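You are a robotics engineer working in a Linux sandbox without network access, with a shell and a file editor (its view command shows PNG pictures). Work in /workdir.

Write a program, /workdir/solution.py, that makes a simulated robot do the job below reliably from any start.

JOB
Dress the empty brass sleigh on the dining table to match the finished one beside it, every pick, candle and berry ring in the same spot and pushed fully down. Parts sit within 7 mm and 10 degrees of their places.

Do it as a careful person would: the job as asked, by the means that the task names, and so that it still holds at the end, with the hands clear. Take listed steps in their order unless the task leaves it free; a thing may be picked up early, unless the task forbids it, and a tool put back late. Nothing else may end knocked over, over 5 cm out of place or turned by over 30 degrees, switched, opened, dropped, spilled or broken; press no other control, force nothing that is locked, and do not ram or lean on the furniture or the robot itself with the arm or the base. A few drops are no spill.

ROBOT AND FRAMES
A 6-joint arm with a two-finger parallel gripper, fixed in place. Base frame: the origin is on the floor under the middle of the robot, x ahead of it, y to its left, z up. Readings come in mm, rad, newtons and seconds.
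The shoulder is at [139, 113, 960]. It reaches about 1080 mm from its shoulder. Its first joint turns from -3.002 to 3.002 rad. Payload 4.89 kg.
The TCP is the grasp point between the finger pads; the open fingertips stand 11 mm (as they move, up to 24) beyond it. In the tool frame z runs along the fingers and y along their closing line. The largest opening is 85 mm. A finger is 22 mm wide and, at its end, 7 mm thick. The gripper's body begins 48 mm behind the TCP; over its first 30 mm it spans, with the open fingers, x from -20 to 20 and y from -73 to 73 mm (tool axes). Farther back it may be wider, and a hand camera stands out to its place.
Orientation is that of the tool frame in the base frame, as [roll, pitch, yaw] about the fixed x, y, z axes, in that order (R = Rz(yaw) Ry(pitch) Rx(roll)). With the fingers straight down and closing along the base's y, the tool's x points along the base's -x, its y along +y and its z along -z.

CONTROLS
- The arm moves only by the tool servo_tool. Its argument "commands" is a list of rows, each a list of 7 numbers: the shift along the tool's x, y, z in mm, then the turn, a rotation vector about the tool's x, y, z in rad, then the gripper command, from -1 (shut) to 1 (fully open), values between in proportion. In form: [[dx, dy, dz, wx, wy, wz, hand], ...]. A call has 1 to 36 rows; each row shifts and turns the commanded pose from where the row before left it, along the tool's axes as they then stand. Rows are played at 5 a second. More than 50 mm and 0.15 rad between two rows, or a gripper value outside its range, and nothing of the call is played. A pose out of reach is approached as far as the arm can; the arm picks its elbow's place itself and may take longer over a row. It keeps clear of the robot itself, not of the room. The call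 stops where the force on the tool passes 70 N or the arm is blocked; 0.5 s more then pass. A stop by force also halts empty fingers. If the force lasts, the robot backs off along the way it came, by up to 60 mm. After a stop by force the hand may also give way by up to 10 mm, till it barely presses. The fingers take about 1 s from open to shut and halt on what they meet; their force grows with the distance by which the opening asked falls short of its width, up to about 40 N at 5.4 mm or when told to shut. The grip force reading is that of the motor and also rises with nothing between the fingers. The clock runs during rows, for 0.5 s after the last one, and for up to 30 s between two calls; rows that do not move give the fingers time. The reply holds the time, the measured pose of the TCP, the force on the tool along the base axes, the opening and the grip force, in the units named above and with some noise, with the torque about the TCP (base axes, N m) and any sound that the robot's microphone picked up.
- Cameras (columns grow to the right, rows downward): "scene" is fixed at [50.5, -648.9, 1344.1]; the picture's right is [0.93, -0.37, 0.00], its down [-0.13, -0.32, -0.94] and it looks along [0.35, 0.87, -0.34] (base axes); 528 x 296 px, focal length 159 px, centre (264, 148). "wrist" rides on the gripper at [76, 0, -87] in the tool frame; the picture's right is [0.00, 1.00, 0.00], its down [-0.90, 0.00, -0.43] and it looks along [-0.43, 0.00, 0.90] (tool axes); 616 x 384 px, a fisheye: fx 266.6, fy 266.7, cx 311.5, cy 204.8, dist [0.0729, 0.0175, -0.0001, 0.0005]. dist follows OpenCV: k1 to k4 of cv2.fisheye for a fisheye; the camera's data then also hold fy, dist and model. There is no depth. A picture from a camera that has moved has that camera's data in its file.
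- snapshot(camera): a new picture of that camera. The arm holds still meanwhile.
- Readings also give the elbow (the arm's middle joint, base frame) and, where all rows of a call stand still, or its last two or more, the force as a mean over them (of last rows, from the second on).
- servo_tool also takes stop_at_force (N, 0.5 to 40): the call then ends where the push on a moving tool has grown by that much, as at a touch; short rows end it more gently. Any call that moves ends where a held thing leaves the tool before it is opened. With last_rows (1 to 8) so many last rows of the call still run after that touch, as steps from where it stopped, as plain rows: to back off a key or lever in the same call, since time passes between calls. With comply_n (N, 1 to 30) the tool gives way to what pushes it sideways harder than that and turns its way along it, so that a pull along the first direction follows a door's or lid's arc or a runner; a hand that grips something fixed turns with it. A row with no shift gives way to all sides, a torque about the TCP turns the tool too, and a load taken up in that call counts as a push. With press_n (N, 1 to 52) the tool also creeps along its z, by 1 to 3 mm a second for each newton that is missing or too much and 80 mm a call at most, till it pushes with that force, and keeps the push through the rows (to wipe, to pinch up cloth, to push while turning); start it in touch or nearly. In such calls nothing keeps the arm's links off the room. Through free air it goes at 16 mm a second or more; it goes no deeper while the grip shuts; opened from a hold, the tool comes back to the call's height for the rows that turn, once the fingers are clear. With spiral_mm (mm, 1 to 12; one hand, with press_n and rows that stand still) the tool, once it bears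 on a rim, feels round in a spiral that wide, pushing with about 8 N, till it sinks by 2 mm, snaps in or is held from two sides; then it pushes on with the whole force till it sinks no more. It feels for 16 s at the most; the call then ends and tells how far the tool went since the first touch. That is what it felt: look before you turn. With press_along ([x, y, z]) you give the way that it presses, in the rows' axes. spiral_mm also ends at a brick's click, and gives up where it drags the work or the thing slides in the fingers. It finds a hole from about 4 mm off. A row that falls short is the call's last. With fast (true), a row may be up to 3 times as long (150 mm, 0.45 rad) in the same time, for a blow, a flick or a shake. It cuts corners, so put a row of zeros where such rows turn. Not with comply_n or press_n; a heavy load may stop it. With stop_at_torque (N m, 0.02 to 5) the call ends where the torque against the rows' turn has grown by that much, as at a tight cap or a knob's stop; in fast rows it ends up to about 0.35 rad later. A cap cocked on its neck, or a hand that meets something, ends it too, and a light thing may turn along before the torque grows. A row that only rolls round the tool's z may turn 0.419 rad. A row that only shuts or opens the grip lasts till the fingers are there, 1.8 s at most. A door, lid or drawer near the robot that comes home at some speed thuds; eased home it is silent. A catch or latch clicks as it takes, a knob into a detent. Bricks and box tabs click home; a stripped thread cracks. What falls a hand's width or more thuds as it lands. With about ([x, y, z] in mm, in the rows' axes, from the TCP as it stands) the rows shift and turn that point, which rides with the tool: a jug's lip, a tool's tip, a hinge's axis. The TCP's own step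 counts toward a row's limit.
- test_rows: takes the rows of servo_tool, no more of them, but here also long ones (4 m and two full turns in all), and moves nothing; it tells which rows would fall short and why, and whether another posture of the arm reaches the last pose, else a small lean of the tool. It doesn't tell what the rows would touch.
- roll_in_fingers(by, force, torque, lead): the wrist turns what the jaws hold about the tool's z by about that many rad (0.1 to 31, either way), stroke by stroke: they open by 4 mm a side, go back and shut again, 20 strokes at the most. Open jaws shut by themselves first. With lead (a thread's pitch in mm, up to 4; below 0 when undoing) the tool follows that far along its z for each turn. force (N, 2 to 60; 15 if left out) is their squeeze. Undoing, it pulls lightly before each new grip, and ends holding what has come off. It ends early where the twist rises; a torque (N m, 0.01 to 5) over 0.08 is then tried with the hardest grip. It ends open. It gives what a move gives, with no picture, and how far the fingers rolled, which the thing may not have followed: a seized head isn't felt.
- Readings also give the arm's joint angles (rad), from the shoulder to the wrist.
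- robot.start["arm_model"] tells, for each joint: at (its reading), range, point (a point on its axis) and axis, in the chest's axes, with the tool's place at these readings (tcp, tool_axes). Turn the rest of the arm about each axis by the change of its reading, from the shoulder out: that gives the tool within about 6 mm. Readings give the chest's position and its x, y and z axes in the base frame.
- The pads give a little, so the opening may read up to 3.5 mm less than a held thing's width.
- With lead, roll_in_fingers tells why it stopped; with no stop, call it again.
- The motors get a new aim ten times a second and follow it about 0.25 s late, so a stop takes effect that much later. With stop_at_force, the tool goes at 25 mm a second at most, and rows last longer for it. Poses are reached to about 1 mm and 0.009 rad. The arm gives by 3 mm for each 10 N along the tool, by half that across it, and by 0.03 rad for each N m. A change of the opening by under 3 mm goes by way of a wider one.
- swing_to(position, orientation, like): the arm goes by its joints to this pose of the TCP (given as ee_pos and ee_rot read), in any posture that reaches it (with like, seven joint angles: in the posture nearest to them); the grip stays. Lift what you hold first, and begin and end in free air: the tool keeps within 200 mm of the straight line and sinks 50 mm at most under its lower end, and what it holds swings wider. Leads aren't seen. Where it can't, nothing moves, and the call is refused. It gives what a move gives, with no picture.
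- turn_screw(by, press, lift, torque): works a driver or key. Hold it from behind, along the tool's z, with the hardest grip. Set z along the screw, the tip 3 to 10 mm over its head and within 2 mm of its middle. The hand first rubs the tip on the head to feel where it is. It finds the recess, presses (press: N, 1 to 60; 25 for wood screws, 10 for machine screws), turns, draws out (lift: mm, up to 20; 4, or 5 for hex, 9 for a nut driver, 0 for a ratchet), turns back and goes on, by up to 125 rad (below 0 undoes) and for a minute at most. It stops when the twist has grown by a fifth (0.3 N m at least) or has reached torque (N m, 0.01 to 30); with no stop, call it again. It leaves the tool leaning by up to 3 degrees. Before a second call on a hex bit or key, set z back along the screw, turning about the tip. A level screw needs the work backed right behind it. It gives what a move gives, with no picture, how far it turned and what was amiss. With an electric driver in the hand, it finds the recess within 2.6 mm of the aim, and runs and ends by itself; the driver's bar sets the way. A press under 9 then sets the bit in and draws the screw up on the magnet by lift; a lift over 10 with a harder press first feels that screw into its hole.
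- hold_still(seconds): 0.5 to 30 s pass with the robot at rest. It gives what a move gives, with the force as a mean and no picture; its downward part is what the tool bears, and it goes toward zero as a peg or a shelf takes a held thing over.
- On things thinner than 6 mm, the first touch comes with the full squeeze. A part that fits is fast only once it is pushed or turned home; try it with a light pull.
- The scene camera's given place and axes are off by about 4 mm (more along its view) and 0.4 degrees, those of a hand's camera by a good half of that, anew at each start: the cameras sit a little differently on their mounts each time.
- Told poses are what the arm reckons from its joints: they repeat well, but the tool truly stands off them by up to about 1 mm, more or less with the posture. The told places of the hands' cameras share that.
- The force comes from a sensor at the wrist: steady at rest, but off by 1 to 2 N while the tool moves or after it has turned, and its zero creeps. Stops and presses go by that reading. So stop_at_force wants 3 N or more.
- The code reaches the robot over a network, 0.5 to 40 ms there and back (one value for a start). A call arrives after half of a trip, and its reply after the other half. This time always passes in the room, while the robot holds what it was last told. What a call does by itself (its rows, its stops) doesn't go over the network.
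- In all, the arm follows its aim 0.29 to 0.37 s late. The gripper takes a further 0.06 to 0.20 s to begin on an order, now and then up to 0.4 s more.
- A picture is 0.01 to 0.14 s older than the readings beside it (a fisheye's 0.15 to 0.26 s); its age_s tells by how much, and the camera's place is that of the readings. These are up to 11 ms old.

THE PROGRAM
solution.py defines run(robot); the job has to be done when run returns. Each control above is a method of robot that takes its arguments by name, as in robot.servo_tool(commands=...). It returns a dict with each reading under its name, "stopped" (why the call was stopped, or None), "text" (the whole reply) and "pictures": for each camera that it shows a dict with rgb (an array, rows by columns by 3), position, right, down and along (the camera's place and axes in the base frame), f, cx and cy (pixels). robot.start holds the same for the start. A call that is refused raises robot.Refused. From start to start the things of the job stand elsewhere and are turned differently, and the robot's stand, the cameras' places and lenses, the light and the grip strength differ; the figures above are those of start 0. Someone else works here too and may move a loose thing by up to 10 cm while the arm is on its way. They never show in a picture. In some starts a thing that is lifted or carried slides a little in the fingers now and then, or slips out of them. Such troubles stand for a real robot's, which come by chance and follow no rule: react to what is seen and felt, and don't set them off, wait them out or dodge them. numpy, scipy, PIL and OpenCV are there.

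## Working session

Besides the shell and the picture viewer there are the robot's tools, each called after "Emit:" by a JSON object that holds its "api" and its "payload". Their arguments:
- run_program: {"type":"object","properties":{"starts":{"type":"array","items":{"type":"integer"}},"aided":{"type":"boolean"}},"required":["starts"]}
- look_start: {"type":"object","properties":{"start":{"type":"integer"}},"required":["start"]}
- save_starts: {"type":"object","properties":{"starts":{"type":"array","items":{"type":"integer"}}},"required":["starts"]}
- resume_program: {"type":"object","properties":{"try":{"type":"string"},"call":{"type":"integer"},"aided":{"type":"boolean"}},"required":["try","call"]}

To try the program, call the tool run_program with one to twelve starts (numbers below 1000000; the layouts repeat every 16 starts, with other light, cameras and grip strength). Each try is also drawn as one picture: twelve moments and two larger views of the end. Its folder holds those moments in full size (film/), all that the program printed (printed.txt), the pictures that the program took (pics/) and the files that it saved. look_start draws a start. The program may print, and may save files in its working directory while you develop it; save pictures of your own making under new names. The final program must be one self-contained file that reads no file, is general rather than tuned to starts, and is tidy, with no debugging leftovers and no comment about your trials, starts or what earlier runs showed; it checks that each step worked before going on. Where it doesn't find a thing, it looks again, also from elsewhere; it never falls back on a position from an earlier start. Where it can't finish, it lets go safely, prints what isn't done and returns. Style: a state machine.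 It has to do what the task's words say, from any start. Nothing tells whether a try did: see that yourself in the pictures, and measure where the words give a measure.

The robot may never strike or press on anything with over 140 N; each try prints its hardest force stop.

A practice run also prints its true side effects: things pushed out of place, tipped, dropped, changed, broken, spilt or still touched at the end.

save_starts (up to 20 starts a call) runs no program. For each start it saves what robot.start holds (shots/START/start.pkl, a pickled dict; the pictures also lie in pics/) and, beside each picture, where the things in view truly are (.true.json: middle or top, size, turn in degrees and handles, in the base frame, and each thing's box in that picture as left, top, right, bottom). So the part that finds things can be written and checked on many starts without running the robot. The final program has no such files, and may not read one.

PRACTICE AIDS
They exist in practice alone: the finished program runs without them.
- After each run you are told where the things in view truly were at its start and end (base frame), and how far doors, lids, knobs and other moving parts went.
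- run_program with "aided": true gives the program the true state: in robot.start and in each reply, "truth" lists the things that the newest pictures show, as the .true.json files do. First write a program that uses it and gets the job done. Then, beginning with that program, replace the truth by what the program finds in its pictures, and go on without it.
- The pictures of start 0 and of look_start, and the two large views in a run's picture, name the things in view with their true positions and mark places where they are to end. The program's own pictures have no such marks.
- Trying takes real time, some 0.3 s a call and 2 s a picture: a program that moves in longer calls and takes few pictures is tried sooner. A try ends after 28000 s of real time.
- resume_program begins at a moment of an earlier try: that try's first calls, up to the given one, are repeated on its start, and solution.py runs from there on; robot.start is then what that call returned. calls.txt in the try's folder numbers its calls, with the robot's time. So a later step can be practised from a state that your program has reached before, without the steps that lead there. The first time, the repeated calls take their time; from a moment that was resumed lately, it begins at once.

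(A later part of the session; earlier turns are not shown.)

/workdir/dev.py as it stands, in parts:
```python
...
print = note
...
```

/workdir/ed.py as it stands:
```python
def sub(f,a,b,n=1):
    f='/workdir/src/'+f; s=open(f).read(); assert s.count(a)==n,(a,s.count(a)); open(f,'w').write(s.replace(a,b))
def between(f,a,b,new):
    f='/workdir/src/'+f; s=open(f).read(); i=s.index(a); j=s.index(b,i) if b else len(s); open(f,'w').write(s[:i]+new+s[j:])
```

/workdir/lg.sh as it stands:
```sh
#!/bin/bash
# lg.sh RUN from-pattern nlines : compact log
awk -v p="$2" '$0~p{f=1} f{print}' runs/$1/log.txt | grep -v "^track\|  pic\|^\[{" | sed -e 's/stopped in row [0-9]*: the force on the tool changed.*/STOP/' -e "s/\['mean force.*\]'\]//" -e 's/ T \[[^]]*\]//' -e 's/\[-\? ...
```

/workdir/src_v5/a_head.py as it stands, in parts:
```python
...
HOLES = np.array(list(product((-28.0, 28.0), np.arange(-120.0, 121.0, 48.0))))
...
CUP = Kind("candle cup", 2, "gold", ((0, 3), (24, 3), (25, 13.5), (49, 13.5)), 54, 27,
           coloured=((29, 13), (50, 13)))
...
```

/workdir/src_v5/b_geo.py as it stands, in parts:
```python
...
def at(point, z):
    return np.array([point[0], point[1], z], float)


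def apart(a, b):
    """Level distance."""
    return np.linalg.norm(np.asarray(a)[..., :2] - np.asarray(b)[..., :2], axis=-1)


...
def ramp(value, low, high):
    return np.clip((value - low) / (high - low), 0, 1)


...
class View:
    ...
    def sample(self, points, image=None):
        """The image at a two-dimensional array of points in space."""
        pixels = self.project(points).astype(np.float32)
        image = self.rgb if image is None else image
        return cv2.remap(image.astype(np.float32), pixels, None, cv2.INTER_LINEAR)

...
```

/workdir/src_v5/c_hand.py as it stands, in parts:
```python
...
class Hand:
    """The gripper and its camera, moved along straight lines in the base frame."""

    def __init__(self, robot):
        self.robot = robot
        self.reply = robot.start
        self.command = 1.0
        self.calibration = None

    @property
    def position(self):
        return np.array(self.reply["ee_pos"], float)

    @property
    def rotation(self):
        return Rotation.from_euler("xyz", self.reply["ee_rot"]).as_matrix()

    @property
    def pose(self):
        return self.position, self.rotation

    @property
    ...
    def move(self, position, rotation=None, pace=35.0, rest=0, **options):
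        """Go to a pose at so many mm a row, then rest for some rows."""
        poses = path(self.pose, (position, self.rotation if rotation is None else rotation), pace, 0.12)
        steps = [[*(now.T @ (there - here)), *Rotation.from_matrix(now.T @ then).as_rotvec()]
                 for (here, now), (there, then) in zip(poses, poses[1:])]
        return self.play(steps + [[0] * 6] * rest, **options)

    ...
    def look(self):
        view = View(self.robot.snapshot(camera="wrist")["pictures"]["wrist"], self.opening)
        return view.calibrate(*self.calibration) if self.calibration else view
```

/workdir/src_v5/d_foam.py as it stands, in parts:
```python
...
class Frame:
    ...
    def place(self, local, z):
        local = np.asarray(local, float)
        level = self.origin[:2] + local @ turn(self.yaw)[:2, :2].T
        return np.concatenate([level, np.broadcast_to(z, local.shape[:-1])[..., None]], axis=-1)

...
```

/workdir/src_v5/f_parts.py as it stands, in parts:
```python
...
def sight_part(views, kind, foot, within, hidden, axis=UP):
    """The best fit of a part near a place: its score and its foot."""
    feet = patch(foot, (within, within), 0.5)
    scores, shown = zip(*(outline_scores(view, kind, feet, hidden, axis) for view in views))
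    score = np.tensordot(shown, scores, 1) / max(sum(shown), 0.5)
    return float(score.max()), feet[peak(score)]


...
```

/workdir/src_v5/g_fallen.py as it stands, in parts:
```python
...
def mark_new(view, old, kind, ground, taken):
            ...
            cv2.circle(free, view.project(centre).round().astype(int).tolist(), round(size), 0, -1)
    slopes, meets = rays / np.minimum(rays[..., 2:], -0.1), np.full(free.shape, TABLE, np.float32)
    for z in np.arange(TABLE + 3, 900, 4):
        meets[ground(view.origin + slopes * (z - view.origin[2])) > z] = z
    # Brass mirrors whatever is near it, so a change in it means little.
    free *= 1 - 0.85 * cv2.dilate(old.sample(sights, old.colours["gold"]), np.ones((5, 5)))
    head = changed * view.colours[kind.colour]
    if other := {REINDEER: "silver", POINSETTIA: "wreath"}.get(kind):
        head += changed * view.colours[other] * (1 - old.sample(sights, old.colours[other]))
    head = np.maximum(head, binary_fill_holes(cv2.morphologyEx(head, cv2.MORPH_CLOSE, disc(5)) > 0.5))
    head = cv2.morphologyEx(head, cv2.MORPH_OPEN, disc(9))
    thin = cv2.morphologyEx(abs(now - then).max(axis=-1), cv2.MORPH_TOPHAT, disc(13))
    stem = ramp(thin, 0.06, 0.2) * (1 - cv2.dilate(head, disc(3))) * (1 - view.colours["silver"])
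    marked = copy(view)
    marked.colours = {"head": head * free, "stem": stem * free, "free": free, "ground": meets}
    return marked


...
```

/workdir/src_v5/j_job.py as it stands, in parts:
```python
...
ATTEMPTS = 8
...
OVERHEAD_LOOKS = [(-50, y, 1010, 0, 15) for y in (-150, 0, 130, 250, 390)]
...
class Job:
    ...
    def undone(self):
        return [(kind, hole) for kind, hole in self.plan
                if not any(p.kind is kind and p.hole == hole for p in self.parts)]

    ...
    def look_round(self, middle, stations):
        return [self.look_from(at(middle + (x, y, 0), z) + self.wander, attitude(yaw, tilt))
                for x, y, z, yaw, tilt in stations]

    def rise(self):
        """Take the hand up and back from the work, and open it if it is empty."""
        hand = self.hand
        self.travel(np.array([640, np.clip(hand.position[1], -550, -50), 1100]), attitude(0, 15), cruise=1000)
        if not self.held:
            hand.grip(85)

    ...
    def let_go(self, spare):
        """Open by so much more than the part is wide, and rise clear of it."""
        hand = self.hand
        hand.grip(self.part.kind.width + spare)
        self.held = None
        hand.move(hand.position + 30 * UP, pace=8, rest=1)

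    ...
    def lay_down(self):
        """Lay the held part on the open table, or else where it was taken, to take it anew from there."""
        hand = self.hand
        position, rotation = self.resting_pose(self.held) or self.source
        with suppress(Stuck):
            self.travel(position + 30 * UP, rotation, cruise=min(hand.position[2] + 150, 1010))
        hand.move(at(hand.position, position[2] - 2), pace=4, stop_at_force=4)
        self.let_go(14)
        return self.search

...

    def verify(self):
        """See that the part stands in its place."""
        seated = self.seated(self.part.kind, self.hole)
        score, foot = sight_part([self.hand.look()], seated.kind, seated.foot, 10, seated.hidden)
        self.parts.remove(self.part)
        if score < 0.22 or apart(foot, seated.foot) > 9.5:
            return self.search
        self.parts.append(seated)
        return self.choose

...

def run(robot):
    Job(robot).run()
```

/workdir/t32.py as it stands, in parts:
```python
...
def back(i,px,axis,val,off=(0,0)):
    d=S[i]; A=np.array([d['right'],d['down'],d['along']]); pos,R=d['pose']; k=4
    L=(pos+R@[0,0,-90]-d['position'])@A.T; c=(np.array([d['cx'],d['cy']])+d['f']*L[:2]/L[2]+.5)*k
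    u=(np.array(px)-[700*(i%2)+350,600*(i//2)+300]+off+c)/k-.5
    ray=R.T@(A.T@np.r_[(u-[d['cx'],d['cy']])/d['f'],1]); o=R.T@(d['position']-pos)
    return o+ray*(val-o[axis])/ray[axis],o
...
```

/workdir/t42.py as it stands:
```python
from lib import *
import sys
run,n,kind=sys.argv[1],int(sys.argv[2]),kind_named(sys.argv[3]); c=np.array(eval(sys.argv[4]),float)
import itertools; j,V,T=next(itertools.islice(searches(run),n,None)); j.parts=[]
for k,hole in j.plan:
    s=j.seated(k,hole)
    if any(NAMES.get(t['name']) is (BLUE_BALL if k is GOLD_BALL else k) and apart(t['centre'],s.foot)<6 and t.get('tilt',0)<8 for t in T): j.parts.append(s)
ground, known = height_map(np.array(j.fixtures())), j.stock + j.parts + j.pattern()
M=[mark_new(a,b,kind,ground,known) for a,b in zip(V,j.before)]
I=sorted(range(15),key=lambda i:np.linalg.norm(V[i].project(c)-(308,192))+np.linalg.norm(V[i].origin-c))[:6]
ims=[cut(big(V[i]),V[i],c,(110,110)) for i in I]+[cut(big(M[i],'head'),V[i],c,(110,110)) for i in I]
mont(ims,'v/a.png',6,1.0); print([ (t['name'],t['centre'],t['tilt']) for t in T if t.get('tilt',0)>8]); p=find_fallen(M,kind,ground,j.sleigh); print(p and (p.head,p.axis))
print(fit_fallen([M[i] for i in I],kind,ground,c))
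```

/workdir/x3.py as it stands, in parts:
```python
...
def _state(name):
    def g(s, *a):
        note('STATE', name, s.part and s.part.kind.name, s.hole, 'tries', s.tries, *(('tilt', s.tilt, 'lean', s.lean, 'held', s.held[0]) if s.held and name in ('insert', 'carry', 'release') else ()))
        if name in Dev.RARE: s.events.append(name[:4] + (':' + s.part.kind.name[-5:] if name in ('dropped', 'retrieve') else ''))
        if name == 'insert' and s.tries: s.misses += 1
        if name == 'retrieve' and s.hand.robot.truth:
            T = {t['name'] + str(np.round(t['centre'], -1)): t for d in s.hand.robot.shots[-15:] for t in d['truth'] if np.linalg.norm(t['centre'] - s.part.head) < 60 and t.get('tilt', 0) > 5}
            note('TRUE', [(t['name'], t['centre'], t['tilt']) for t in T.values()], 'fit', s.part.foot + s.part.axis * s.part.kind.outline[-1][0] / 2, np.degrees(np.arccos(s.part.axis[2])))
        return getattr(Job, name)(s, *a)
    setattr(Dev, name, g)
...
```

View /workdir/v/a.png

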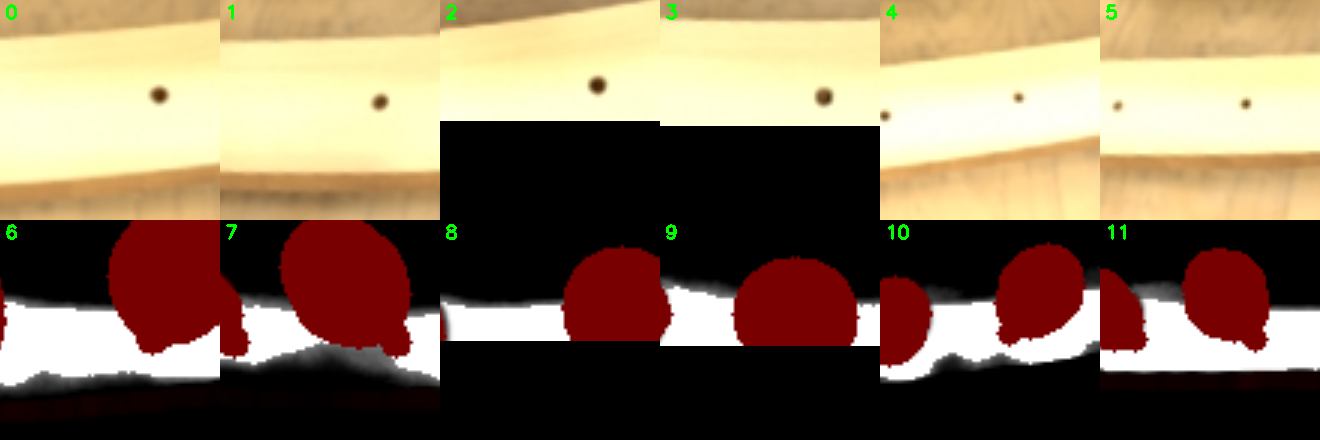

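```bash
cd /workdir && grep -n '"white"\|\.force\b\|RACK_HALVES\|hand.force' src/*.py | cut -c1-140; python3 - <<'E'
from ed import *
sub('src/g_fallen.py','''        head += changed * view.colours[other] * (1 - old.sample(sights, old.colours[other]))
''','''        unclipped = view.rgb[..., 1] < 245
        head += changed * view.colours[other] * (1 - old.sample(sights, old.colours[other])) * unclipped
''')
between('src/j_job.py','    def verify(self):','def run(robot):','''    def verify(self, slack=np.inf):
        """See that the part stands in its place."""
        seated = self.seated(self.part.kind, self.hole)
        score, foot = sight_part([self.hand.look()], seated.kind, seated.foot, 10, seated.hidden)
        self.parts.remove(self.part)
        if score < 0.22 or apart(foot, seated.foot) > slack:
            return self.search
        self.parts.append(seated)
        return self.choose

    def dropped(self):
        """The part has slipped out. It may have fallen into its place."""
        over_place = np.linalg.norm(self.foot() - self.sleigh.place(HOLES[self.hole], self.part.kind.mouth)) < 35
        print(f"The {self.part.kind.name} has slipped out.")
        self.let_go(6)
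        return self.verify(slack=8) if over_place else self.search

    def inspect(self):
        """Look the sleigh over and draw back. What is missing gets one more round of tries."""
        def shows(part):
            return part.kind is CUP or sight_part(views, part.kind, part.foot, 8, part.hidden)[0] > 0.1

        self.rise()
        views = self.look_round(self.sleigh.origin, OVERHEAD_LOOKS[:3])
        self.rise()
        self.parts = [part for part in self.parts if part.hole is None or shows(part)]
        self.attempts["inspect"] += 1
        if not self.undone() or self.attempts["inspect"] > 1:
            return None
        for step in self.plan:
            self.attempts[step] = min(self.attempts[step], ATTEMPTS // 2)
        return self.search


''')
sub('src/j_job.py','hand.move(at(hand.position, position[2] - 2), pace=4, stop_at_force=4)','hand.move(at(hand.position, position[2] - 2), pace=4, stop_at_force=10)')
E
cat ed.py; tail -12 src/j_job.py; sed -i 's/def g(s, \*a):$/def g(s, *a, **k):/; s/return getattr(Job, name)(s, \*a)$/return getattr(Job, name)(s, *a, **k)/' x3.py; python3 t42.py 022_start13 8 reindeer 678.75,-156.43,788 | cut -c1-150
```

```text
src/a_head.py:97:RACK_HALVES = ((96, 96), (26, 188))  # half the length and width of the block and of the rail
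src/b_geo.py:87:        "white": neutral * ramp(light, 0.0, 0.2),
src/j_job.py:116:                 for (frame, _), half in zip(self.racks, RACK_HALVES)]
def sub(f,a,b,n=1):
    f='/workdir/src/'+f; s=open(f).read(); assert s.count(a)==n,(a,s.count(a)); open(f,'w').write(s.replace(a,b))
def between(f,a,b,new):
    f='/workdir/src/'+f; s=open(f).read(); i=s.index(a); j=s.index(b,i) if b else len(s); open(f,'w').write(s[:i]+new+s[j:])
        self.rise()
        self.parts = [part for part in self.parts if part.hole is None or shows(part)]
        self.attempts["inspect"] += 1
        if not self.undone() or self.attempts["inspect"] > 1:
            return None
        for step in self.plan:
            self.attempts[step] = min(self.attempts[step], ATTEMPTS // 2)
        return self.search


def run(robot):
    Job(robot).run()
[('snowy fir pick', [623.0, -423.0, 20.0], 90), ('ball pick', [894.0, -376.0, 848.0], 119), ('berry ring', [807.0, -318.0, 852.0], 180)]
(array([801.16,  94.43, 810.6 ]), array([-0.6 ,  0.75,  0.26]))
(np.float64(0.3399622254337398), Part(kind=Kind(name='reindeer', count=1, colour='gold', outline=((0, 3), (24, 3), (25, 15), (60, 18), (95, 17)), gripTraceback (most recent call last):
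  File "<stdin>", line 2, in <module>
  File "/workdir/ed.py", line 2, in sub
    f='/workdir/src/'+f; s=open(f).read(); assert s.count(a)==n,(a,s.count(a)); open(f,'w').write(s.replace(a,b))
                           ~~~~^^^
FileNotFoundError: [Errno 2] No such file or directory: '/workdir/src/src/g_fallen.py'
```

```bash
cd /workdir && python3 - <<'E'
from ed import *
sub('g_fallen.py','''        head += changed * view.colours[other] * (1 - old.sample(sights, old.colours[other]))
''','''        unclipped = view.rgb[..., 1] < 245
        head += changed * view.colours[other] * (1 - old.sample(sights, old.colours[other])) * unclipped
''')
between('j_job.py','    def verify(self):','def run(robot):','''    def verify(self, slack=np.inf):
        """See that the part stands in its place."""
        seated = self.seated(self.part.kind, self.hole)
        score, foot = sight_part([self.hand.look()], seated.kind, seated.foot, 10, seated.hidden)
        self.parts.remove(self.part)
        if score < 0.22 or apart(foot, seated.foot) > slack:
            return self.search
        self.parts.append(seated)
        return self.choose

    def dropped(self):
        """The part has slipped out. It may have fallen into its place."""
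        over_place = np.linalg.norm(self.foot() - self.sleigh.place(HOLES[self.hole], self.part.kind.mouth)) < 35
        print(f"The {self.part.kind.name} has slipped out.")
        self.let_go(6)
        return self.verify(slack=8) if over_place else self.search

    def inspect(self):
        """Look the sleigh over and draw back. What is missing gets one more round of tries."""
        def shows(part):
            return part.kind is CUP or sight_part(views, part.kind, part.foot, 8, part.hidden)[0] > 0.1

        self.rise()
        views = self.look_round(self.sleigh.origin, OVERHEAD_LOOKS[:3])
        self.rise()
        self.parts = [part for part in self.parts if part.hole is None or shows(part)]
        self.attempts["inspect"] += 1
        if not self.undone() or self.attempts["inspect"] > 1:
            return None
        for step in self.plan:
            self.attempts[step] = min(self.attempts[step], ATTEMPTS // 2)
        return self.search


''')
sub('j_job.py','hand.move(at(hand.position, position[2] - 2), pace=4, stop_at_force=4)','hand.move(at(hand.position, position[2] - 2), pace=4, stop_at_force=10)')
sub('b_geo.py','''        "white": neutral * ramp(light, 0.0, 0.2),
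''','')
sub('c_hand.py','''    @property
    def force(self):
        return np.array(self.reply.get("mean force") or self.reply["wrist_force"], float)

''','')
E
python3 t42.py 022_start13 8 reindeer 678.75,-156.43,788 | cut -c1-150; ./mk.sh dev.py x3.py
```

```text
[('snowy fir pick', [623.0, -423.0, 20.0], 90), ('ball pick', [894.0, -376.0, 848.0], 119), ('berry ring', [807.0, -318.0, 852.0], 180)]
None
(np.float64(-0.0029658230585928296), Part(kind=Kind(name='reindeer', count=1, colour='gold', outline=((0, 3), (24, 3), (25, 15), (60, 18), (95, 17)), 
```

Emit:
{"api": "run_program", "payload": {"starts": [100,101,102,103,104,105,106,107]}}

```text
start 100: the program ran to its end; ended at 643 s after 408 calls; force stops 0; side effects: none; picture: runs/023_start100/film.png
truly, at the start (base frame, mm): brass sleigh middle [756.0, -258.0, 822.0], turned -91.0 degrees; poinsettia pick middle [650.0, 117.0, 797.0], turned -98.0 degrees; poinsettia pick middle [639.0, 38.0, 797.0], turned -98.0 degrees; berry spike middle [730.0, 141.0, 835.0], turned -98.0 degrees; berry spike middle [709.0, -7.0, 835.0], turned -98.0 degrees; snowy fir pick middle [804.0, 131.0, 842.0], turned -98.0 degrees; short taper middle [719.0, 68.0, 819.0], turned -98.0 degrees; short taper middle [793.0, 58.0, 819.0], turned -98.0 degrees; snowy fir pick middle [784.0, -18.0, 842.0], turned -98.0 degrees; candle cup middle [652.0, -99.0, 790.0], turned -90.0 degrees; candle cup middle [652.0, -166.0, 790.0], turned -90.0 degrees; cone pick middle [652.0, -233.0, 804.0], turned -90.0 degrees; ball pick middle [652.0, -300.0, 800.0], turned -90.0 degrees; ball pick middle [653.0, -367.0, 800.0], turned -90.0 degrees; reindeer pick middle [653.0, -435.0, 813.0], turned -90.0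 degrees; berry ring middle [671.0, -511.0, 765.0], turned -59.0 degrees
truly, at the end (base frame, mm): brass sleigh middle [756.0, -258.0, 822.0], turned -91.0 degrees; poinsettia pick middle [731.0, -135.0, 830.0], turned -91.0 degrees; poinsettia pick middle [728.0, -279.0, 830.0], turned -91.0 degrees; berry spike middle [785.0, -234.0, 868.0], turned -139.0 degrees; berry spike middle [785.0, -281.0, 868.0], turned -127.0 degrees; snowy fir pick middle [789.0, -137.0, 875.0], turned -83.0 degrees; short taper middle [782.0, -328.0, 881.0], turned -150.0 degrees; short taper middle [786.0, -185.0, 881.0], turned -155.0 degrees; snowy fir pick middle [780.0, -378.0, 874.0], turned 175.0 degrees; candle cup middle [786.0, -184.0, 822.0], turned -103.0 degrees; candle cup middle [783.0, -328.0, 822.0], turned -90.0 degrees; cone pick middle [729.0, -231.0, 836.0], turned -91.0 degrees; ball pick middle [730.0, -183.0, 832.0], turned -33.0 degrees; ball pick middle [727.0, -327.0, 832.0], turned -146.0 degrees; reindeer pick middle [726.0, -376.0, 845.0], turned -93.0 degrees; berry ring middle [785.0, -184.0, 852.0], turned -86.0 degrees
done []  misses 0 t 643.0

start 101: the program ran to its end; ended at 1112 s after 691 calls; force stops 0; side effects: none; picture: runs/023_start101/film.png
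truly, at the start (base frame, mm): brass sleigh middle [855.0, -216.0, 822.0], turned -102.0 degrees; poinsettia pick middle [735.0, 191.0, 797.0], turned -95.0 degrees; poinsettia pick middle [729.0, 111.0, 797.0], turned -95.0 degrees; berry spike middle [814.0, 219.0, 835.0], turned -95.0 degrees; berry spike middle [801.0, 70.0, 835.0], turned -95.0 degrees; snowy fir pick middle [889.0, 213.0, 842.0], turned -95.0 degrees; short taper middle [807.0, 145.0, 819.0], turned -95.0 degrees; short taper middle [882.0, 139.0, 819.0], turned -95.0 degrees; snowy fir pick middle [877.0, 63.0, 842.0], turned -95.0 degrees; candle cup middle [712.0, -79.0, 790.0], turned -89.0 degrees; candle cup middle [714.0, -146.0, 790.0], turned -89.0 degrees; cone pick middle [715.0, -213.0, 804.0], turned -89.0 degrees; ball pick middle [717.0, -280.0, 800.0], turned -89.0 degrees; ball pick middle [718.0, -347.0, 800.0], turned -89.0 degrees; reindeer pick middle [720.0, -415.0, 813.0], turned -89.0 degrees; berry ring middle [737.0, -492.0, 765.0], turned 57.0 degrees
truly, at the end (base frame, mm): brass sleigh middle [855.0, -216.0, 822.0], turned -102.0 degrees; poinsettia pick middle [853.0, -90.0, 830.0], turned -102.0 degrees; poinsettia pick middle [824.0, -231.0, 830.0], turned -101.0 degrees; berry spike middle [888.0, -195.0, 868.0], turned -150.0 degrees; berry spike middle [881.0, -242.0, 868.0], turned -149.0 degrees; snowy fir pick middle [909.0, -102.0, 875.0], turned -97.0 degrees; short taper middle [869.0, -289.0, 881.0], turned -160.0 degrees; short taper middle [898.0, -148.0, 881.0], turned -118.0 degrees; snowy fir pick middle [859.0, -338.0, 875.0], turned -180.0 degrees; candle cup middle [898.0, -148.0, 822.0], turned -110.0 degrees; candle cup middle [869.0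, -289.0, 822.0], turned -98.0 degrees; cone pick middle [834.0, -183.0, 837.0], turned -116.0 degrees; ball pick middle [843.0, -137.0, 832.0], turned -38.0 degrees; ball pick middle [814.0, -278.0, 832.0], turned 121.0 degrees; reindeer pick middle [804.0, -326.0, 845.0], turned -105.0 degrees; berry ring middle [897.0, -148.0, 852.0], turned 23.0 degrees
done [] prob prob prob lay_ sear retr: ball stra stra sear retr: ball lay_ sear retr: ball prob stra misses 18 t 1112.0

start 102: the program ran to its end; ended at 634 s after 409 calls; force stops 0; side effects: none; picture: runs/023_start102/film.png
truly, at the start (base frame, mm): brass sleigh middle [810.0, -288.0, 822.0], turned -86.0 degrees; poinsettia pick middle [675.0, 61.0, 797.0], turned -79.0 degrees; poinsettia pick middle [690.0, -18.0, 797.0], turned -79.0 degrees; berry spike middle [744.0, 108.0, 835.0], turned -79.0 degrees; berry spike middle [771.0, -39.0, 835.0], turned -79.0 degrees; snowy fir pick middle [818.0, 122.0, 842.0], turned -79.0 degrees; short taper middle [756.0, 35.0, 819.0], turned -79.0 degrees; short taper middle [830.0, 49.0, 819.0], turned -79.0 degrees; snowy fir pick middle [845.0, -26.0, 842.0], turned -79.0 degrees; candle cup middle [652.0, -126.0, 790.0], turned -85.0 degrees; candle cup middle [658.0, -193.0, 790.0], turned -85.0 degrees; cone pick middle [665.0, -260.0, 804.0], turned -85.0 degrees; ball pick middle [671.0, -327.0, 800.0], turned -85.0 degrees; ball pick middle [677.0, -393.0, 800.0], turned -85.0 degrees; reindeer pick middle [684.0, -462.0, 813.0], turned -85.0 degrees; berry ring middle [707.0, -537.0, 765.0], turned -88.0 degrees
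truly, at the end (base frame, mm): brass sleigh middle [810.0, -288.0, 822.0], turned -86.0 degrees; poinsettia pick middle [774.0, -168.0, 830.0], turned -86.0 degrees; poinsettia pick middle [784.0, -312.0, 830.0], turned -86.0 degrees; berry spike middle [838.0, -261.0, 868.0], turned -116.0 degrees; berry spike middle [840.0, -308.0, 868.0], turned -102.0 degrees; snowy fir pick middle [831.0, -165.0, 875.0], turned -61.0 degrees; short taper middle [844.0, -355.0, 881.0], turned -108.0 degrees; short taper middle [833.0, -211.0, 881.0], turned -94.0 degrees; snowy fir pick middle [848.0, -405.0, 875.0], turned -147.0 degrees; candle cup middle [833.0, -212.0, 822.0], turned -92.0 degrees; candle cup middle [843.0, -356.0, 822.0], turned -86.0 degrees; cone pick middle [781.0, -264.0, 836.0], turned -81.0 degrees; ball pick middle [777.0, -216.0, 832.0], turned -22.0 degrees; ball pick middle [787.0, -359.0, 832.0], turned -136.0 degrees; reindeer pick middle [791.0, -408.0, 845.0], turned -86.0 degrees; berry ring middle [832.0, -211.0, 852.0], turned -105.0 degrees
done []  misses 1 t 634.0

start 103: the program ran to its end; ended at 761 s after 462 calls; force stops 0; side effects: none; picture: runs/023_start103/film.png
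truly, at the start (base frame, mm): brass sleigh middle [857.0, -232.0, 822.0], turned -86.0 degrees; poinsettia pick middle [739.0, 65.0, 797.0], turned -99.0 degrees; berry spike middle [832.0, 165.0, 835.0], turned -99.0 degrees; berry spike middle [808.0, 18.0, 835.0], turned -99.0 degrees; snowy fir pick middle [906.0, 153.0, 842.0], turned -99.0 degrees; short taper middle [819.0, 92.0, 819.0], turned -99.0 degrees; short taper middle [893.0, 80.0, 819.0], turned -99.0 degrees; snowy fir pick middle [882.0, 5.0, 842.0], turned -99.0 degrees; candle cup middle [696.0, -109.0, 790.0], turned -88.0 degrees; candle cup middle [699.0, -176.0, 790.0], turned -88.0 degrees; cone pick middle [701.0, -243.0, 804.0], turned -88.0 degrees; ball pick middle [703.0, -310.0, 800.0], turned -88.0 degrees; ball pick middle [706.0, -377.0, 800.0], turned -88.0 degrees; reindeer pick middle [708.0, -445.0, 813.0], turned -88.0 degrees; berry ring middle [706.0, -507.0, 765.0], turned 167.0 degrees; berry ring middle [681.0, -628.0, 765.0], turned 73.0 degrees
truly, at the end (base frame, mm): brass sleigh middle [857.0, -232.0, 822.0], turned -86.0 degrees; poinsettia pick middle [820.0, -112.0, 830.0], turned -86.0 degrees; poinsettia pick middle [831.0, -255.0, 830.0], turned -86.0 degrees; berry spike middle [883.0, -204.0, 868.0], turned -134.0 degrees; berry spike middle [887.0, -251.0, 868.0], turned -122.0 degrees; snowy fir pick middle [877.0, -109.0, 874.0], turned -77.0 degrees; short taper middle [890.0, -299.0, 881.0], turned -141.0 degrees; short taper middle [879.0, -155.0, 881.0], turned -106.0 degrees; snowy fir pick middle [893.0, -348.0, 875.0], turned 179.0 degrees; candle cup middle [879.0, -155.0, 822.0], turned -90.0 degrees; candle cup middle [890.0, -299.0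, 822.0], turned -85.0 degrees; cone pick middle [827.0, -207.0, 836.0], turned -79.0 degrees; ball pick middle [824.0, -160.0, 832.0], turned -20.0 degrees; ball pick middle [835.0, -302.0, 832.0], turned -135.0 degrees; reindeer pick middle [838.0, -352.0, 845.0], turned -86.0 degrees; berry ring middle [879.0, -156.0, 852.0], turned -55.0 degrees
done [] retr: ring lay_ sear misses 0 t 761.2

start 104: the program ran to its end; ended at 638 s after 408 calls; force stops 0; side effects: none; picture: runs/023_start104/film.png
truly, at the start (base frame, mm): brass sleigh middle [904.0, -220.0, 822.0], turned -93.0 degrees; poinsettia pick middle [809.0, 150.0, 797.0], turned -90.0 degrees; poinsettia pick middle [809.0, 70.0, 797.0], turned -90.0 degrees; berry spike middle [885.0, 185.0, 835.0], turned -90.0 degrees; berry spike middle [885.0, 35.0, 835.0], turned -90.0 degrees; snowy fir pick middle [960.0, 185.0, 842.0], turned -90.0 degrees; short taper middle [884.0, 111.0, 819.0], turned -90.0 degrees; short taper middle [959.0, 111.0, 819.0], turned -90.0 degrees; snowy fir pick middle [960.0, 35.0, 842.0], turned -90.0 degrees; candle cup middle [764.0, -33.0, 790.0], turned -91.0 degrees; candle cup middle [763.0, -100.0, 790.0], turned -91.0 degrees; cone pick middle [762.0, -167.0, 804.0], turned -91.0 degrees; ball pick middle [761.0, -234.0, 800.0], turned -91.0 degrees; ball pick middle [760.0, -301.0, 800.0], turned -91.0 degrees; reindeer pick middle [760.0, -369.0, 813.0], turned -91.0 degrees; berry ring middle [748.0, -489.0, 765.0], turned -24.0 degrees
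truly, at the end (base frame, mm): brass sleigh middle [904.0, -220.0, 822.0], turned -93.0 degrees; poinsettia pick middle [883.0, -96.0, 830.0], turned -93.0 degrees; poinsettia pick middle [874.0, -240.0, 830.0], turned -93.0 degrees; berry spike middle [933.0, -197.0, 868.0], turned -133.0 degrees; berry spike middle [932.0, -245.0, 868.0], turned -120.0 degrees; snowy fir pick middle [940.0, -101.0, 874.0], turned -78.0 degrees; short taper middle [925.0, -291.0, 881.0], turned -114.0 degrees; short taper middle [935.0, -147.0, 881.0], turned -106.0 degrees; snowy fir pick middle [923.0, -341.0, 874.0], turned -165.0 degrees; candle cup middle [936.0, -147.0, 822.0], turned -109.0 degrees; candle cup middle [927.0, -291.0, 823.0], turned -99.0 degrees; cone pick middle [877.0, -192.0, 836.0], turned -97.0 degrees; ball pick middle [880.0, -145.0, 832.0], turned -37.0 degrees; ball pick middle [872.0, -288.0, 832.0], turned -152.0 degrees; reindeer pick middle [869.0, -336.0, 845.0], turned -96.0 degrees; berry ring middle [935.0, -148.0, 852.0], turned 15.0 degrees
done []  misses 0 t 638.2

start 105: the program ran to its end; ended at 677 s after 434 calls; force stops 0; side effects: none; picture: runs/023_start105/film.png
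truly, at the start (base frame, mm): brass sleigh middle [799.0, -346.0, 822.0], turned -86.0 degrees; poinsettia pick middle [653.0, 75.0, 797.0], turned -85.0 degrees; poinsettia pick middle [660.0, -5.0, 797.0], turned -85.0 degrees; berry spike middle [726.0, 115.0, 835.0], turned -85.0 degrees; berry spike middle [739.0, -34.0, 835.0], turned -85.0 degrees; snowy fir pick middle [801.0, 122.0, 842.0], turned -85.0 degrees; short taper middle [732.0, 41.0, 819.0], turned -85.0 degrees; short taper middle [806.0, 48.0, 819.0], turned -85.0 degrees; snowy fir pick middle [814.0, -27.0, 842.0], turned -85.0 degrees; candle cup middle [662.0, -109.0, 790.0], turned -87.0 degrees; candle cup middle [666.0, -176.0, 790.0], turned -87.0 degrees; cone pick middle [669.0, -243.0, 804.0], turned -87.0 degrees; ball pick middle [672.0, -309.0, 800.0], turned -87.0 degrees; ball pick middle [676.0, -376.0, 800.0], turned -87.0 degrees; reindeer pick middle [679.0, -445.0, 813.0], turned -87.0 degrees; berry ring middle [682.0, -577.0, 765.0], turned -83.0 degrees
truly, at the end (base frame, mm): brass sleigh middle [799.0, -346.0, 822.0], turned -86.0 degrees; poinsettia pick middle [762.0, -226.0, 830.0], turned -86.0 degrees; poinsettia pick middle [772.0, -370.0, 830.0], turned -85.0 degrees; berry spike middle [826.0, -319.0, 868.0], turned -127.0 degrees; berry spike middle [830.0, -367.0, 868.0], turned -114.0 degrees; snowy fir pick middle [818.0, -222.0, 874.0], turned -71.0 degrees; short taper middle [831.0, -414.0, 881.0], turned -108.0 degrees; short taper middle [821.0, -270.0, 881.0], turned -94.0 degrees; snowy fir pick middle [835.0, -463.0, 875.0], turned -158.0 degrees; candle cup middle [821.0, -270.0, 822.0], turned -106.0 degrees; candle cup middle [831.0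, -414.0, 822.0], turned -132.0 degrees; cone pick middle [769.0, -322.0, 836.0], turned -93.0 degrees; ball pick middle [765.0, -274.0, 832.0], turned -34.0 degrees; ball pick middle [776.0, -417.0, 832.0], turned -147.0 degrees; reindeer pick middle [779.0, -466.0, 845.0], turned -87.0 degrees; berry ring middle [820.0, -270.0, 852.0], turned -46.0 degrees
done [] prob prob misses 4 t 677.3

start 106: the program ran to its end; ended at 637 s after 409 calls; force stops 0; side effects: none; picture: runs/023_start106/film.png
truly, at the start (base frame, mm): brass sleigh middle [854.0, -340.0, 822.0], turned -98.0 degrees; poinsettia pick middle [751.0, 75.0, 797.0], turned -98.0 degrees; poinsettia pick middle [739.0, -4.0, 797.0], turned -98.0 degrees; berry spike middle [831.0, 98.0, 835.0], turned -98.0 degrees; berry spike middle [809.0, -50.0, 835.0], turned -98.0 degrees; snowy fir pick middle [905.0, 87.0, 842.0], turned -98.0 degrees; short taper middle [819.0, 25.0, 819.0], turned -98.0 degrees; short taper middle [893.0, 14.0, 819.0], turned -98.0 degrees; snowy fir pick middle [883.0, -61.0, 842.0], turned -98.0 degrees; candle cup middle [728.0, -121.0, 790.0], turned -90.0 degrees; candle cup middle [728.0, -188.0, 790.0], turned -90.0 degrees; cone pick middle [728.0, -255.0, 804.0], turned -90.0 degrees; ball pick middle [728.0, -322.0, 800.0], turned -90.0 degrees; ball pick middle [728.0, -389.0, 800.0], turned -90.0 degrees; reindeer pick middle [729.0, -458.0, 813.0], turned -90.0 degrees; berry ring middle [717.0, -530.0, 765.0], turned -28.0 degrees
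truly, at the end (base frame, mm): brass sleigh middle [854.0, -340.0, 822.0], turned -98.0 degrees; poinsettia pick middle [842.0, -214.0, 830.0], turned -97.0 degrees; poinsettia pick middle [823.0, -357.0, 830.0], turned -97.0 degrees; berry spike middle [887.0, -318.0, 868.0], turned -149.0 degrees; berry spike middle [878.0, -364.0, 868.0], turned -137.0 degrees; snowy fir pick middle [899.0, -223.0, 875.0], turned -94.0 degrees; short taper middle [872.0, -412.0, 881.0], turned -154.0 degrees; short taper middle [889.0, -269.0, 881.0], turned -160.0 degrees; snowy fir pick middle [865.0, -461.0, 875.0], turned -180.0 degrees; candle cup middle [891.0, -269.0, 823.0], turned -113.0 degrees; candle cup middle [872.0, -412.0, 822.0], turned -143.0 degrees; cone pick middle [830.0, -309.0, 836.0], turned -106.0 degrees; ball pick middle [836.0, -261.0, 832.0], turned -46.0 degrees; ball pick middle [817.0, -404.0, 832.0], turned -159.0 degrees; reindeer pick middle [810.0, -453.0, 845.0], turned -98.0 degrees; berry ring middle [889.0, -268.0, 852.0], turned -38.0 degrees
done []  misses 1 t 636.7

start 107: the program ran to its end; ended at 814 s after 482 calls; force stops 0; side effects: none; picture: runs/023_start107/film.png
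truly, at the start (base frame, mm): brass sleigh middle [838.0, -238.0, 822.0], turned -95.0 degrees; poinsettia pick middle [705.0, 101.0, 797.0], turned -86.0 degrees; poinsettia pick middle [711.0, 21.0, 797.0], turned -86.0 degrees; berry spike middle [779.0, 141.0, 835.0], turned -86.0 degrees; berry spike middle [788.0, -9.0, 835.0], turned -86.0 degrees; snowy fir pick middle [853.0, 146.0, 842.0], turned -86.0 degrees; short taper middle [783.0, 67.0, 819.0], turned -86.0 degrees; short taper middle [858.0, 72.0, 819.0], turned -86.0 degrees; snowy fir pick middle [864.0, -4.0, 842.0], turned -86.0 degrees; candle cup middle [704.0, -93.0, 790.0], turned -87.0 degrees; candle cup middle [707.0, -160.0, 790.0], turned -87.0 degrees; cone pick middle [710.0, -227.0, 804.0], turned -87.0 degrees; ball pick middle [713.0, -293.0, 800.0], turned -87.0 degrees; ball pick middle [716.0, -360.0, 800.0], turned -87.0 degrees; reindeer pick middle [720.0, -429.0, 813.0], turned -87.0 degrees; berry ring middle [700.0, -615.0, 765.0], turned 49.0 degrees
truly, at the end (base frame, mm): brass sleigh middle [838.0, -238.0, 822.0], turned -95.0 degrees; poinsettia pick middle [820.0, -113.0, 830.0], turned -95.0 degrees; poinsettia pick middle [809.0, -256.0, 830.0], turned -95.0 degrees; berry spike middle [870.0, -215.0, 868.0], turned -131.0 degrees; berry spike middle [866.0, -261.0, 868.0], turned -116.0 degrees; snowy fir pick middle [878.0, -118.0, 875.0], turned -75.0 degrees; short taper middle [860.0, -309.0, 881.0], turned -116.0 degrees; short taper middle [872.0, -165.0, 881.0], turned -108.0 degrees; snowy fir pick middle [855.0, -358.0, 874.0], turned 179.0 degrees; candle cup middle [872.0, -166.0, 822.0], turned -103.0 degrees; candle cup middle [860.0,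 -309.0, 822.0], turned -102.0 degrees; cone pick middle [813.0, -209.0, 836.0], turned -90.0 degrees; ball pick middle [817.0, -161.0, 832.0], turned -33.0 degrees; ball pick middle [805.0, -304.0, 832.0], turned -146.0 degrees; reindeer pick middle [800.0, -353.0, 846.0], turned -95.0 degrees; berry ring middle [871.0, -165.0, 852.0], turned -165.0 degrees
done [] retr: ring lay_ sear prob prob prob misses 3 t 814.1
```

```bash
cd /workdir && grep -n "STATE" runs/023_start101/log.txt | awk '/ball/' | cut -c1-150 | head -24; ./lg.sh 023_start101 "STATE locate blue ball" 60 200
```

```text
445:STATE locate blue ball 4 tries 0
452:STATE grasp blue ball 4 tries 0
459:STATE carry blue ball 4 tries 0 tilt 30 lean [-0.7, 0.0, 0.0] held [28.67, -0.08, 49.5]
464:STATE align blue ball 4 tries 0
468:STATE insert blue ball 4 tries 0 tilt 30 lean [-0.7, 0.0, 0.0] held [31.02, -0.06, 48.13]
471:STATE release blue ball 4 tries 0 tilt 30 lean [-0.7, 0.0, 0.0] held [31.02, -0.06, 48.13]
475:STATE verify blue ball 4 tries 0
478:STATE locate gold ball 1 tries 0
485:STATE grasp gold ball 1 tries 0
492:STATE carry gold ball 1 tries 0 tilt 30 lean [-0.7, 0.0, 0.0] held [28.62, -0.08, 49.18]
497:STATE align gold ball 1 tries 0
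501:STATE insert gold ball 1 tries 0 tilt 30 lean [-0.7, 0.0, 0.0] held [30.8, 0.16, 47.94]
505:STATE align gold ball 1 tries 1
509:STATE insert gold ball 1 tries 1 tilt 30 lean [-0.7, 0.0, 0.0] held [31.1, 0.16, 47.54]
513:STATE align gold ball 1 tries 2
517:STATE insert gold ball 1 tries 2 tilt 30 lean [-0.7, 0.0, 0.0] held [31.34, 0.16, 47.52]
521:STATE align gold ball 1 tries 3
525:STATE insert gold ball 1 tries 3 tilt 30 lean [-0.7, 0.0, 0.0] held [31.69, 0.16, 47.21]
529:STATE align gold ball 1 tries 4
536:STATE insert gold ball 1 tries 4 tilt 30 lean [-0.7, 0.0, 0.0] held [31.15, 0.16, 48.56]
540:STATE align gold ball 1 tries 5
544:STATE insert gold ball 1 tries 5 tilt 30 lean [-0.7, 0.0, 0.0] held [31.88, 0.16, 47.1]
548:STATE align gold ball 1 tries 6
552:STATE insert gold ball 1 tries 6 tilt 30 lean [-0.7, 0.0, 0.0] held [31.93, 0.16, 46.72]
STATE locate blue ball 4 tries 0
  # 304 travel<locate t 483.4 [834.6, -183.3, 913.5] [0.528, 2.941] F [0.4, -0.5, -0.6] w 41.3 0.0  
  # 305 travel<locate t 485.1 [717.6, -280.3, 914.4] [0.52, 2.845] F [0.5, -0.2, 0.3] w 41.3 0.1  
  # 306 travel<locate t 488.1 [717.4, -281.0, 868.5] [0.525, 2.843] F [-0.2, -0.1, -0.1] w 41.3 0.1  
  # 307 grip<locate t 489.8 [717.4, -281.0, 868.5] [0.525, 2.843] F [-0.4, 0.0, 0.0] w 52.5 0.0  
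sight_part locate blue ball 0.92 [720.0, -280.9, 765.3] off 2.5
STATE grasp blue ball 4 tries 0
  # 309 take<grasp t 490.7 [719.5, -281.2, 868.5] [0.525, 2.843] F [-0.2, 0.0, -0.5] w 52.5 0.0  
  # 310 take<grasp t 493.6 [719.9, -280.8, 822.3] [0.525, 2.843] F [-0.3, -0.4, 0.3] w 52.0 0.1  
sight_part take blue ball 0.91 [725.0, -282.9, 765.3] off 5.39
  # 312 grip<close t 495.5 [719.8, -280.8, 822.5] [0.525, 2.843] F [-0.4, -0.2, 0.6] w 35.5 23.0  
  # 313 grasp<g t 497.2 [719.6, -280.8, 853.6] [0.525, 2.843] F [0.1, 0.1, -0.6] w 35.5 23.1  
STATE carry blue ball 4 tries 0 tilt 30 lean [-0.7, 0.0, 0.0] held [28.67, -0.08, 49.5]
  # 314 travel<carry t 498.5 [719.7, -281.2, 944.4] [0.525, 2.843] F [0.1, -0.3, 0.3] w 35.5 23.1  
  # 315 travel<carry t 500.7 [844.9, -136.6, 944.2] [0.525, -2.562] F [1.1, 1.2, -2.6] w 35.5 22.6  
  # 316 travel<carry t 503.6 [844.3, -137.1, 903.4] [0.525, -2.564] F [0.1, 0.1, 0.1] w 35.5 22.7  
STATE align blue ball 4 tries 0
  # 318 align<g t 505.4 [843.5, -137.1, 889.5] [0.525, -2.564] F [-0.4, 0.4, 0.6] w 35.5 22.9  
find_tip see_foot exp [844.5, -136.42, 832.81] hole [844.0, -136.48, 823.0] seen [842.21, -137.89, 832.81]
STATE insert blue ball 4 tries 0 tilt 30 lean [-0.7, 0.0, 0.0] held [31.02, -0.06, 48.13]
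  # 320 set_down<insert t 507.2 [845.8, -134.7, 880.2] [0.525, -2.564] F [0.2, -0.1, -0.3] w 35.5 23.0  
  # 321 set_down<insert t 509.5 [845.9, -134.9, 854.5] [0.527, -2.564] F [0.1, -0.2, 0.6] w 35.5 22.4 STOP
STATE release blue ball 4 tries 0 tilt 30 lean [-0.7, 0.0, 0.0] held [31.02, -0.06, 48.13]
  # 322 release<g t 510.9 [845.9, -135.0, 854.4] [0.527, -2.564] F [-0.7, 0.2, 6.1] w 35.5 22.9  
  # 323 grip<let_go t 512.8 [845.9, -135.1, 854.5] [0.527, -2.564] F [0.2, -0.3, -0.1] w 41.9 0.1  
  # 324 let_go<release t 514.5 [845.9, -135.1, 882.1] [0.527, -2.564] F [-0.3, -0.3, -0.8] w 41.9 0.0  
STATE verify blue ball 4 tries 0
sight_part verify blue ball 0.93 [845.6, -135.57, 798.0] off 1.8
STATE locate gold ball 1 tries 0
  # 326 travel<locate t 516.6 [846.3, -135.1, 954.4] [0.522, -2.558] F [-0.5, 0.1, -0.4] w 41.9 0.0  
  # 327 travel<locate t 519.0 [718.8, -346.9, 955.2] [0.52, 3.004] F [-0.9, -0.9, 1.7] w 41.9 0.1  
  # 328 travel<locate t 523.7 [719.4, -347.4, 868.2] [0.527, 3.006] F [-0.4, -0.1, 0.4] w 41.9 0.0  
  # 329 grip<locate t 525.1 [719.3, -347.4, 868.2] [0.527, 3.006] F [-0.6, 0.0, 0.4] w 52.0 0.1  
sight_part locate gold ball 0.5 [720.0, -347.7, 765.3] off 1.0
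STATE grasp gold ball 1 tries 0
  # 331 take<grasp t 526.1 [719.3, -347.4, 868.2] [0.527, 3.006] F [-0.6, -0.1, 0.0] w 52.0 0.0  
  # 332 take<grasp t 529.0 [721.5, -347.7, 822.1] [0.527, 3.006] F [0.1, 0.2, 0.1] w 52.0 0.1  
sight_part take gold ball 0.52 [722.0, -347.7, 765.3] off 2.0
  # 334 grip<close t 530.7 [721.5, -347.7, 822.2] [0.527, 3.004] F [0.2, -0.3, 0.3] w 35.5 23.0  
  # 335 grasp<g t 532.4 [721.2, -347.5, 854.2] [0.527, 3.004] F [0.5, 0.1, -0.6] w 35.5 23.2  
STATE carry gold ball 1 tries 0 tilt 30 lean [-0.7, 0.0, 0.0] held [28.62, -0.08, 49.18]
  # 336 travel<carry t 533.7 [721.3, -347.7, 946.4] [0.527, 3.004] F [0.5, 0.2, -0.3] w 35.5 22.9  
  # 337 travel<carry t 536.3 [814.8, -277.2, 946.7] [0.529, 1.883] F [-1.7, -1.3, 2.1] w 35.5 23.0  
  # 338 travel<carry t 539.2 [814.8, -277.9, 903.2] [0.518, 1.892] F [-0.3, 0.6, 0.2] w 35.5 22.6  
STATE align gold ball 1 tries 0
  # 340 align<g t 541.1 [817.0, -278.7, 889.0] [0.518, 1.892] F [0.4, -0.7, 0.6] w 35.5 23.0  
find_tip see_foot exp [817.63, -278.61, 832.13] hole [816.38, -277.67, 823.0] seen [817.06, -276.16, 832.13]
STATE insert gold ball 1 tries 0 tilt 30 lean [-0.7, 0.0, 0.0] held [30.8, 0.16, 47.94]
  # 342 set_down<insert t 542.7 [817.2, -280.2, 879.6] [0.518, 1.892] F [0.1, -0.4, -0.4] w 35.5 22.7  
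  # 343 set_down<insert t 543.7 [817.3, -280.4, 878.4] [0.518, 1.892] F [0.5, -0.1, 0.3] w 35.5 22.3 STOP
  # 344 feel_foot<insert t 545.4 [816.9, -280.3, 888.5] [0.518, 1.892] F [0.5, 0.3, -0.5] w 35.5 23.0  
STATE align gold ball 1 tries 1
  # 345 align<g t 546.7 [816.9, -280.3, 888.5] [0.518, 1.892] F [0.1, -0.2, -0.1] w 35.5 23.0  
find_tip see_foot exp [816.67, -277.67, 832.05] hole [816.09, -277.91, 823.0] seen [816.52, -277.24, 832.05]
STATE insert gold ball 1 tries 1 tilt 30 lean [-0.7, 0.0, 0.0] held [31.1, 0.16, 47.54]
  # 347 set_down<insert t 548.3 [817.1, -281.4, 880.3] [0.518, 1.892] F [-0.3, -0.2, 0.4] w 35.5 23.1  
  # 348 set_down<insert t 549.4 [816.8, -281.4, 878.5] [0.518, 1.892] F [0.3, 0.5, 0.1] w 35.5 23.1 STOP
  # 349 feel_foot<insert t 551.0 [816.9, -281.4, 888.4] [0.518, 1.892] F [-0.1, -0.1, -0.8] w 35.5 22.7  
STATE align gold ball 1 tries 2
  # 350 align<g t 552.3 [816.6, -281.4, 889.3] [0.518, 1.892] F [-0.1, 0.2, -0.6] w 35.5 23.3  
```

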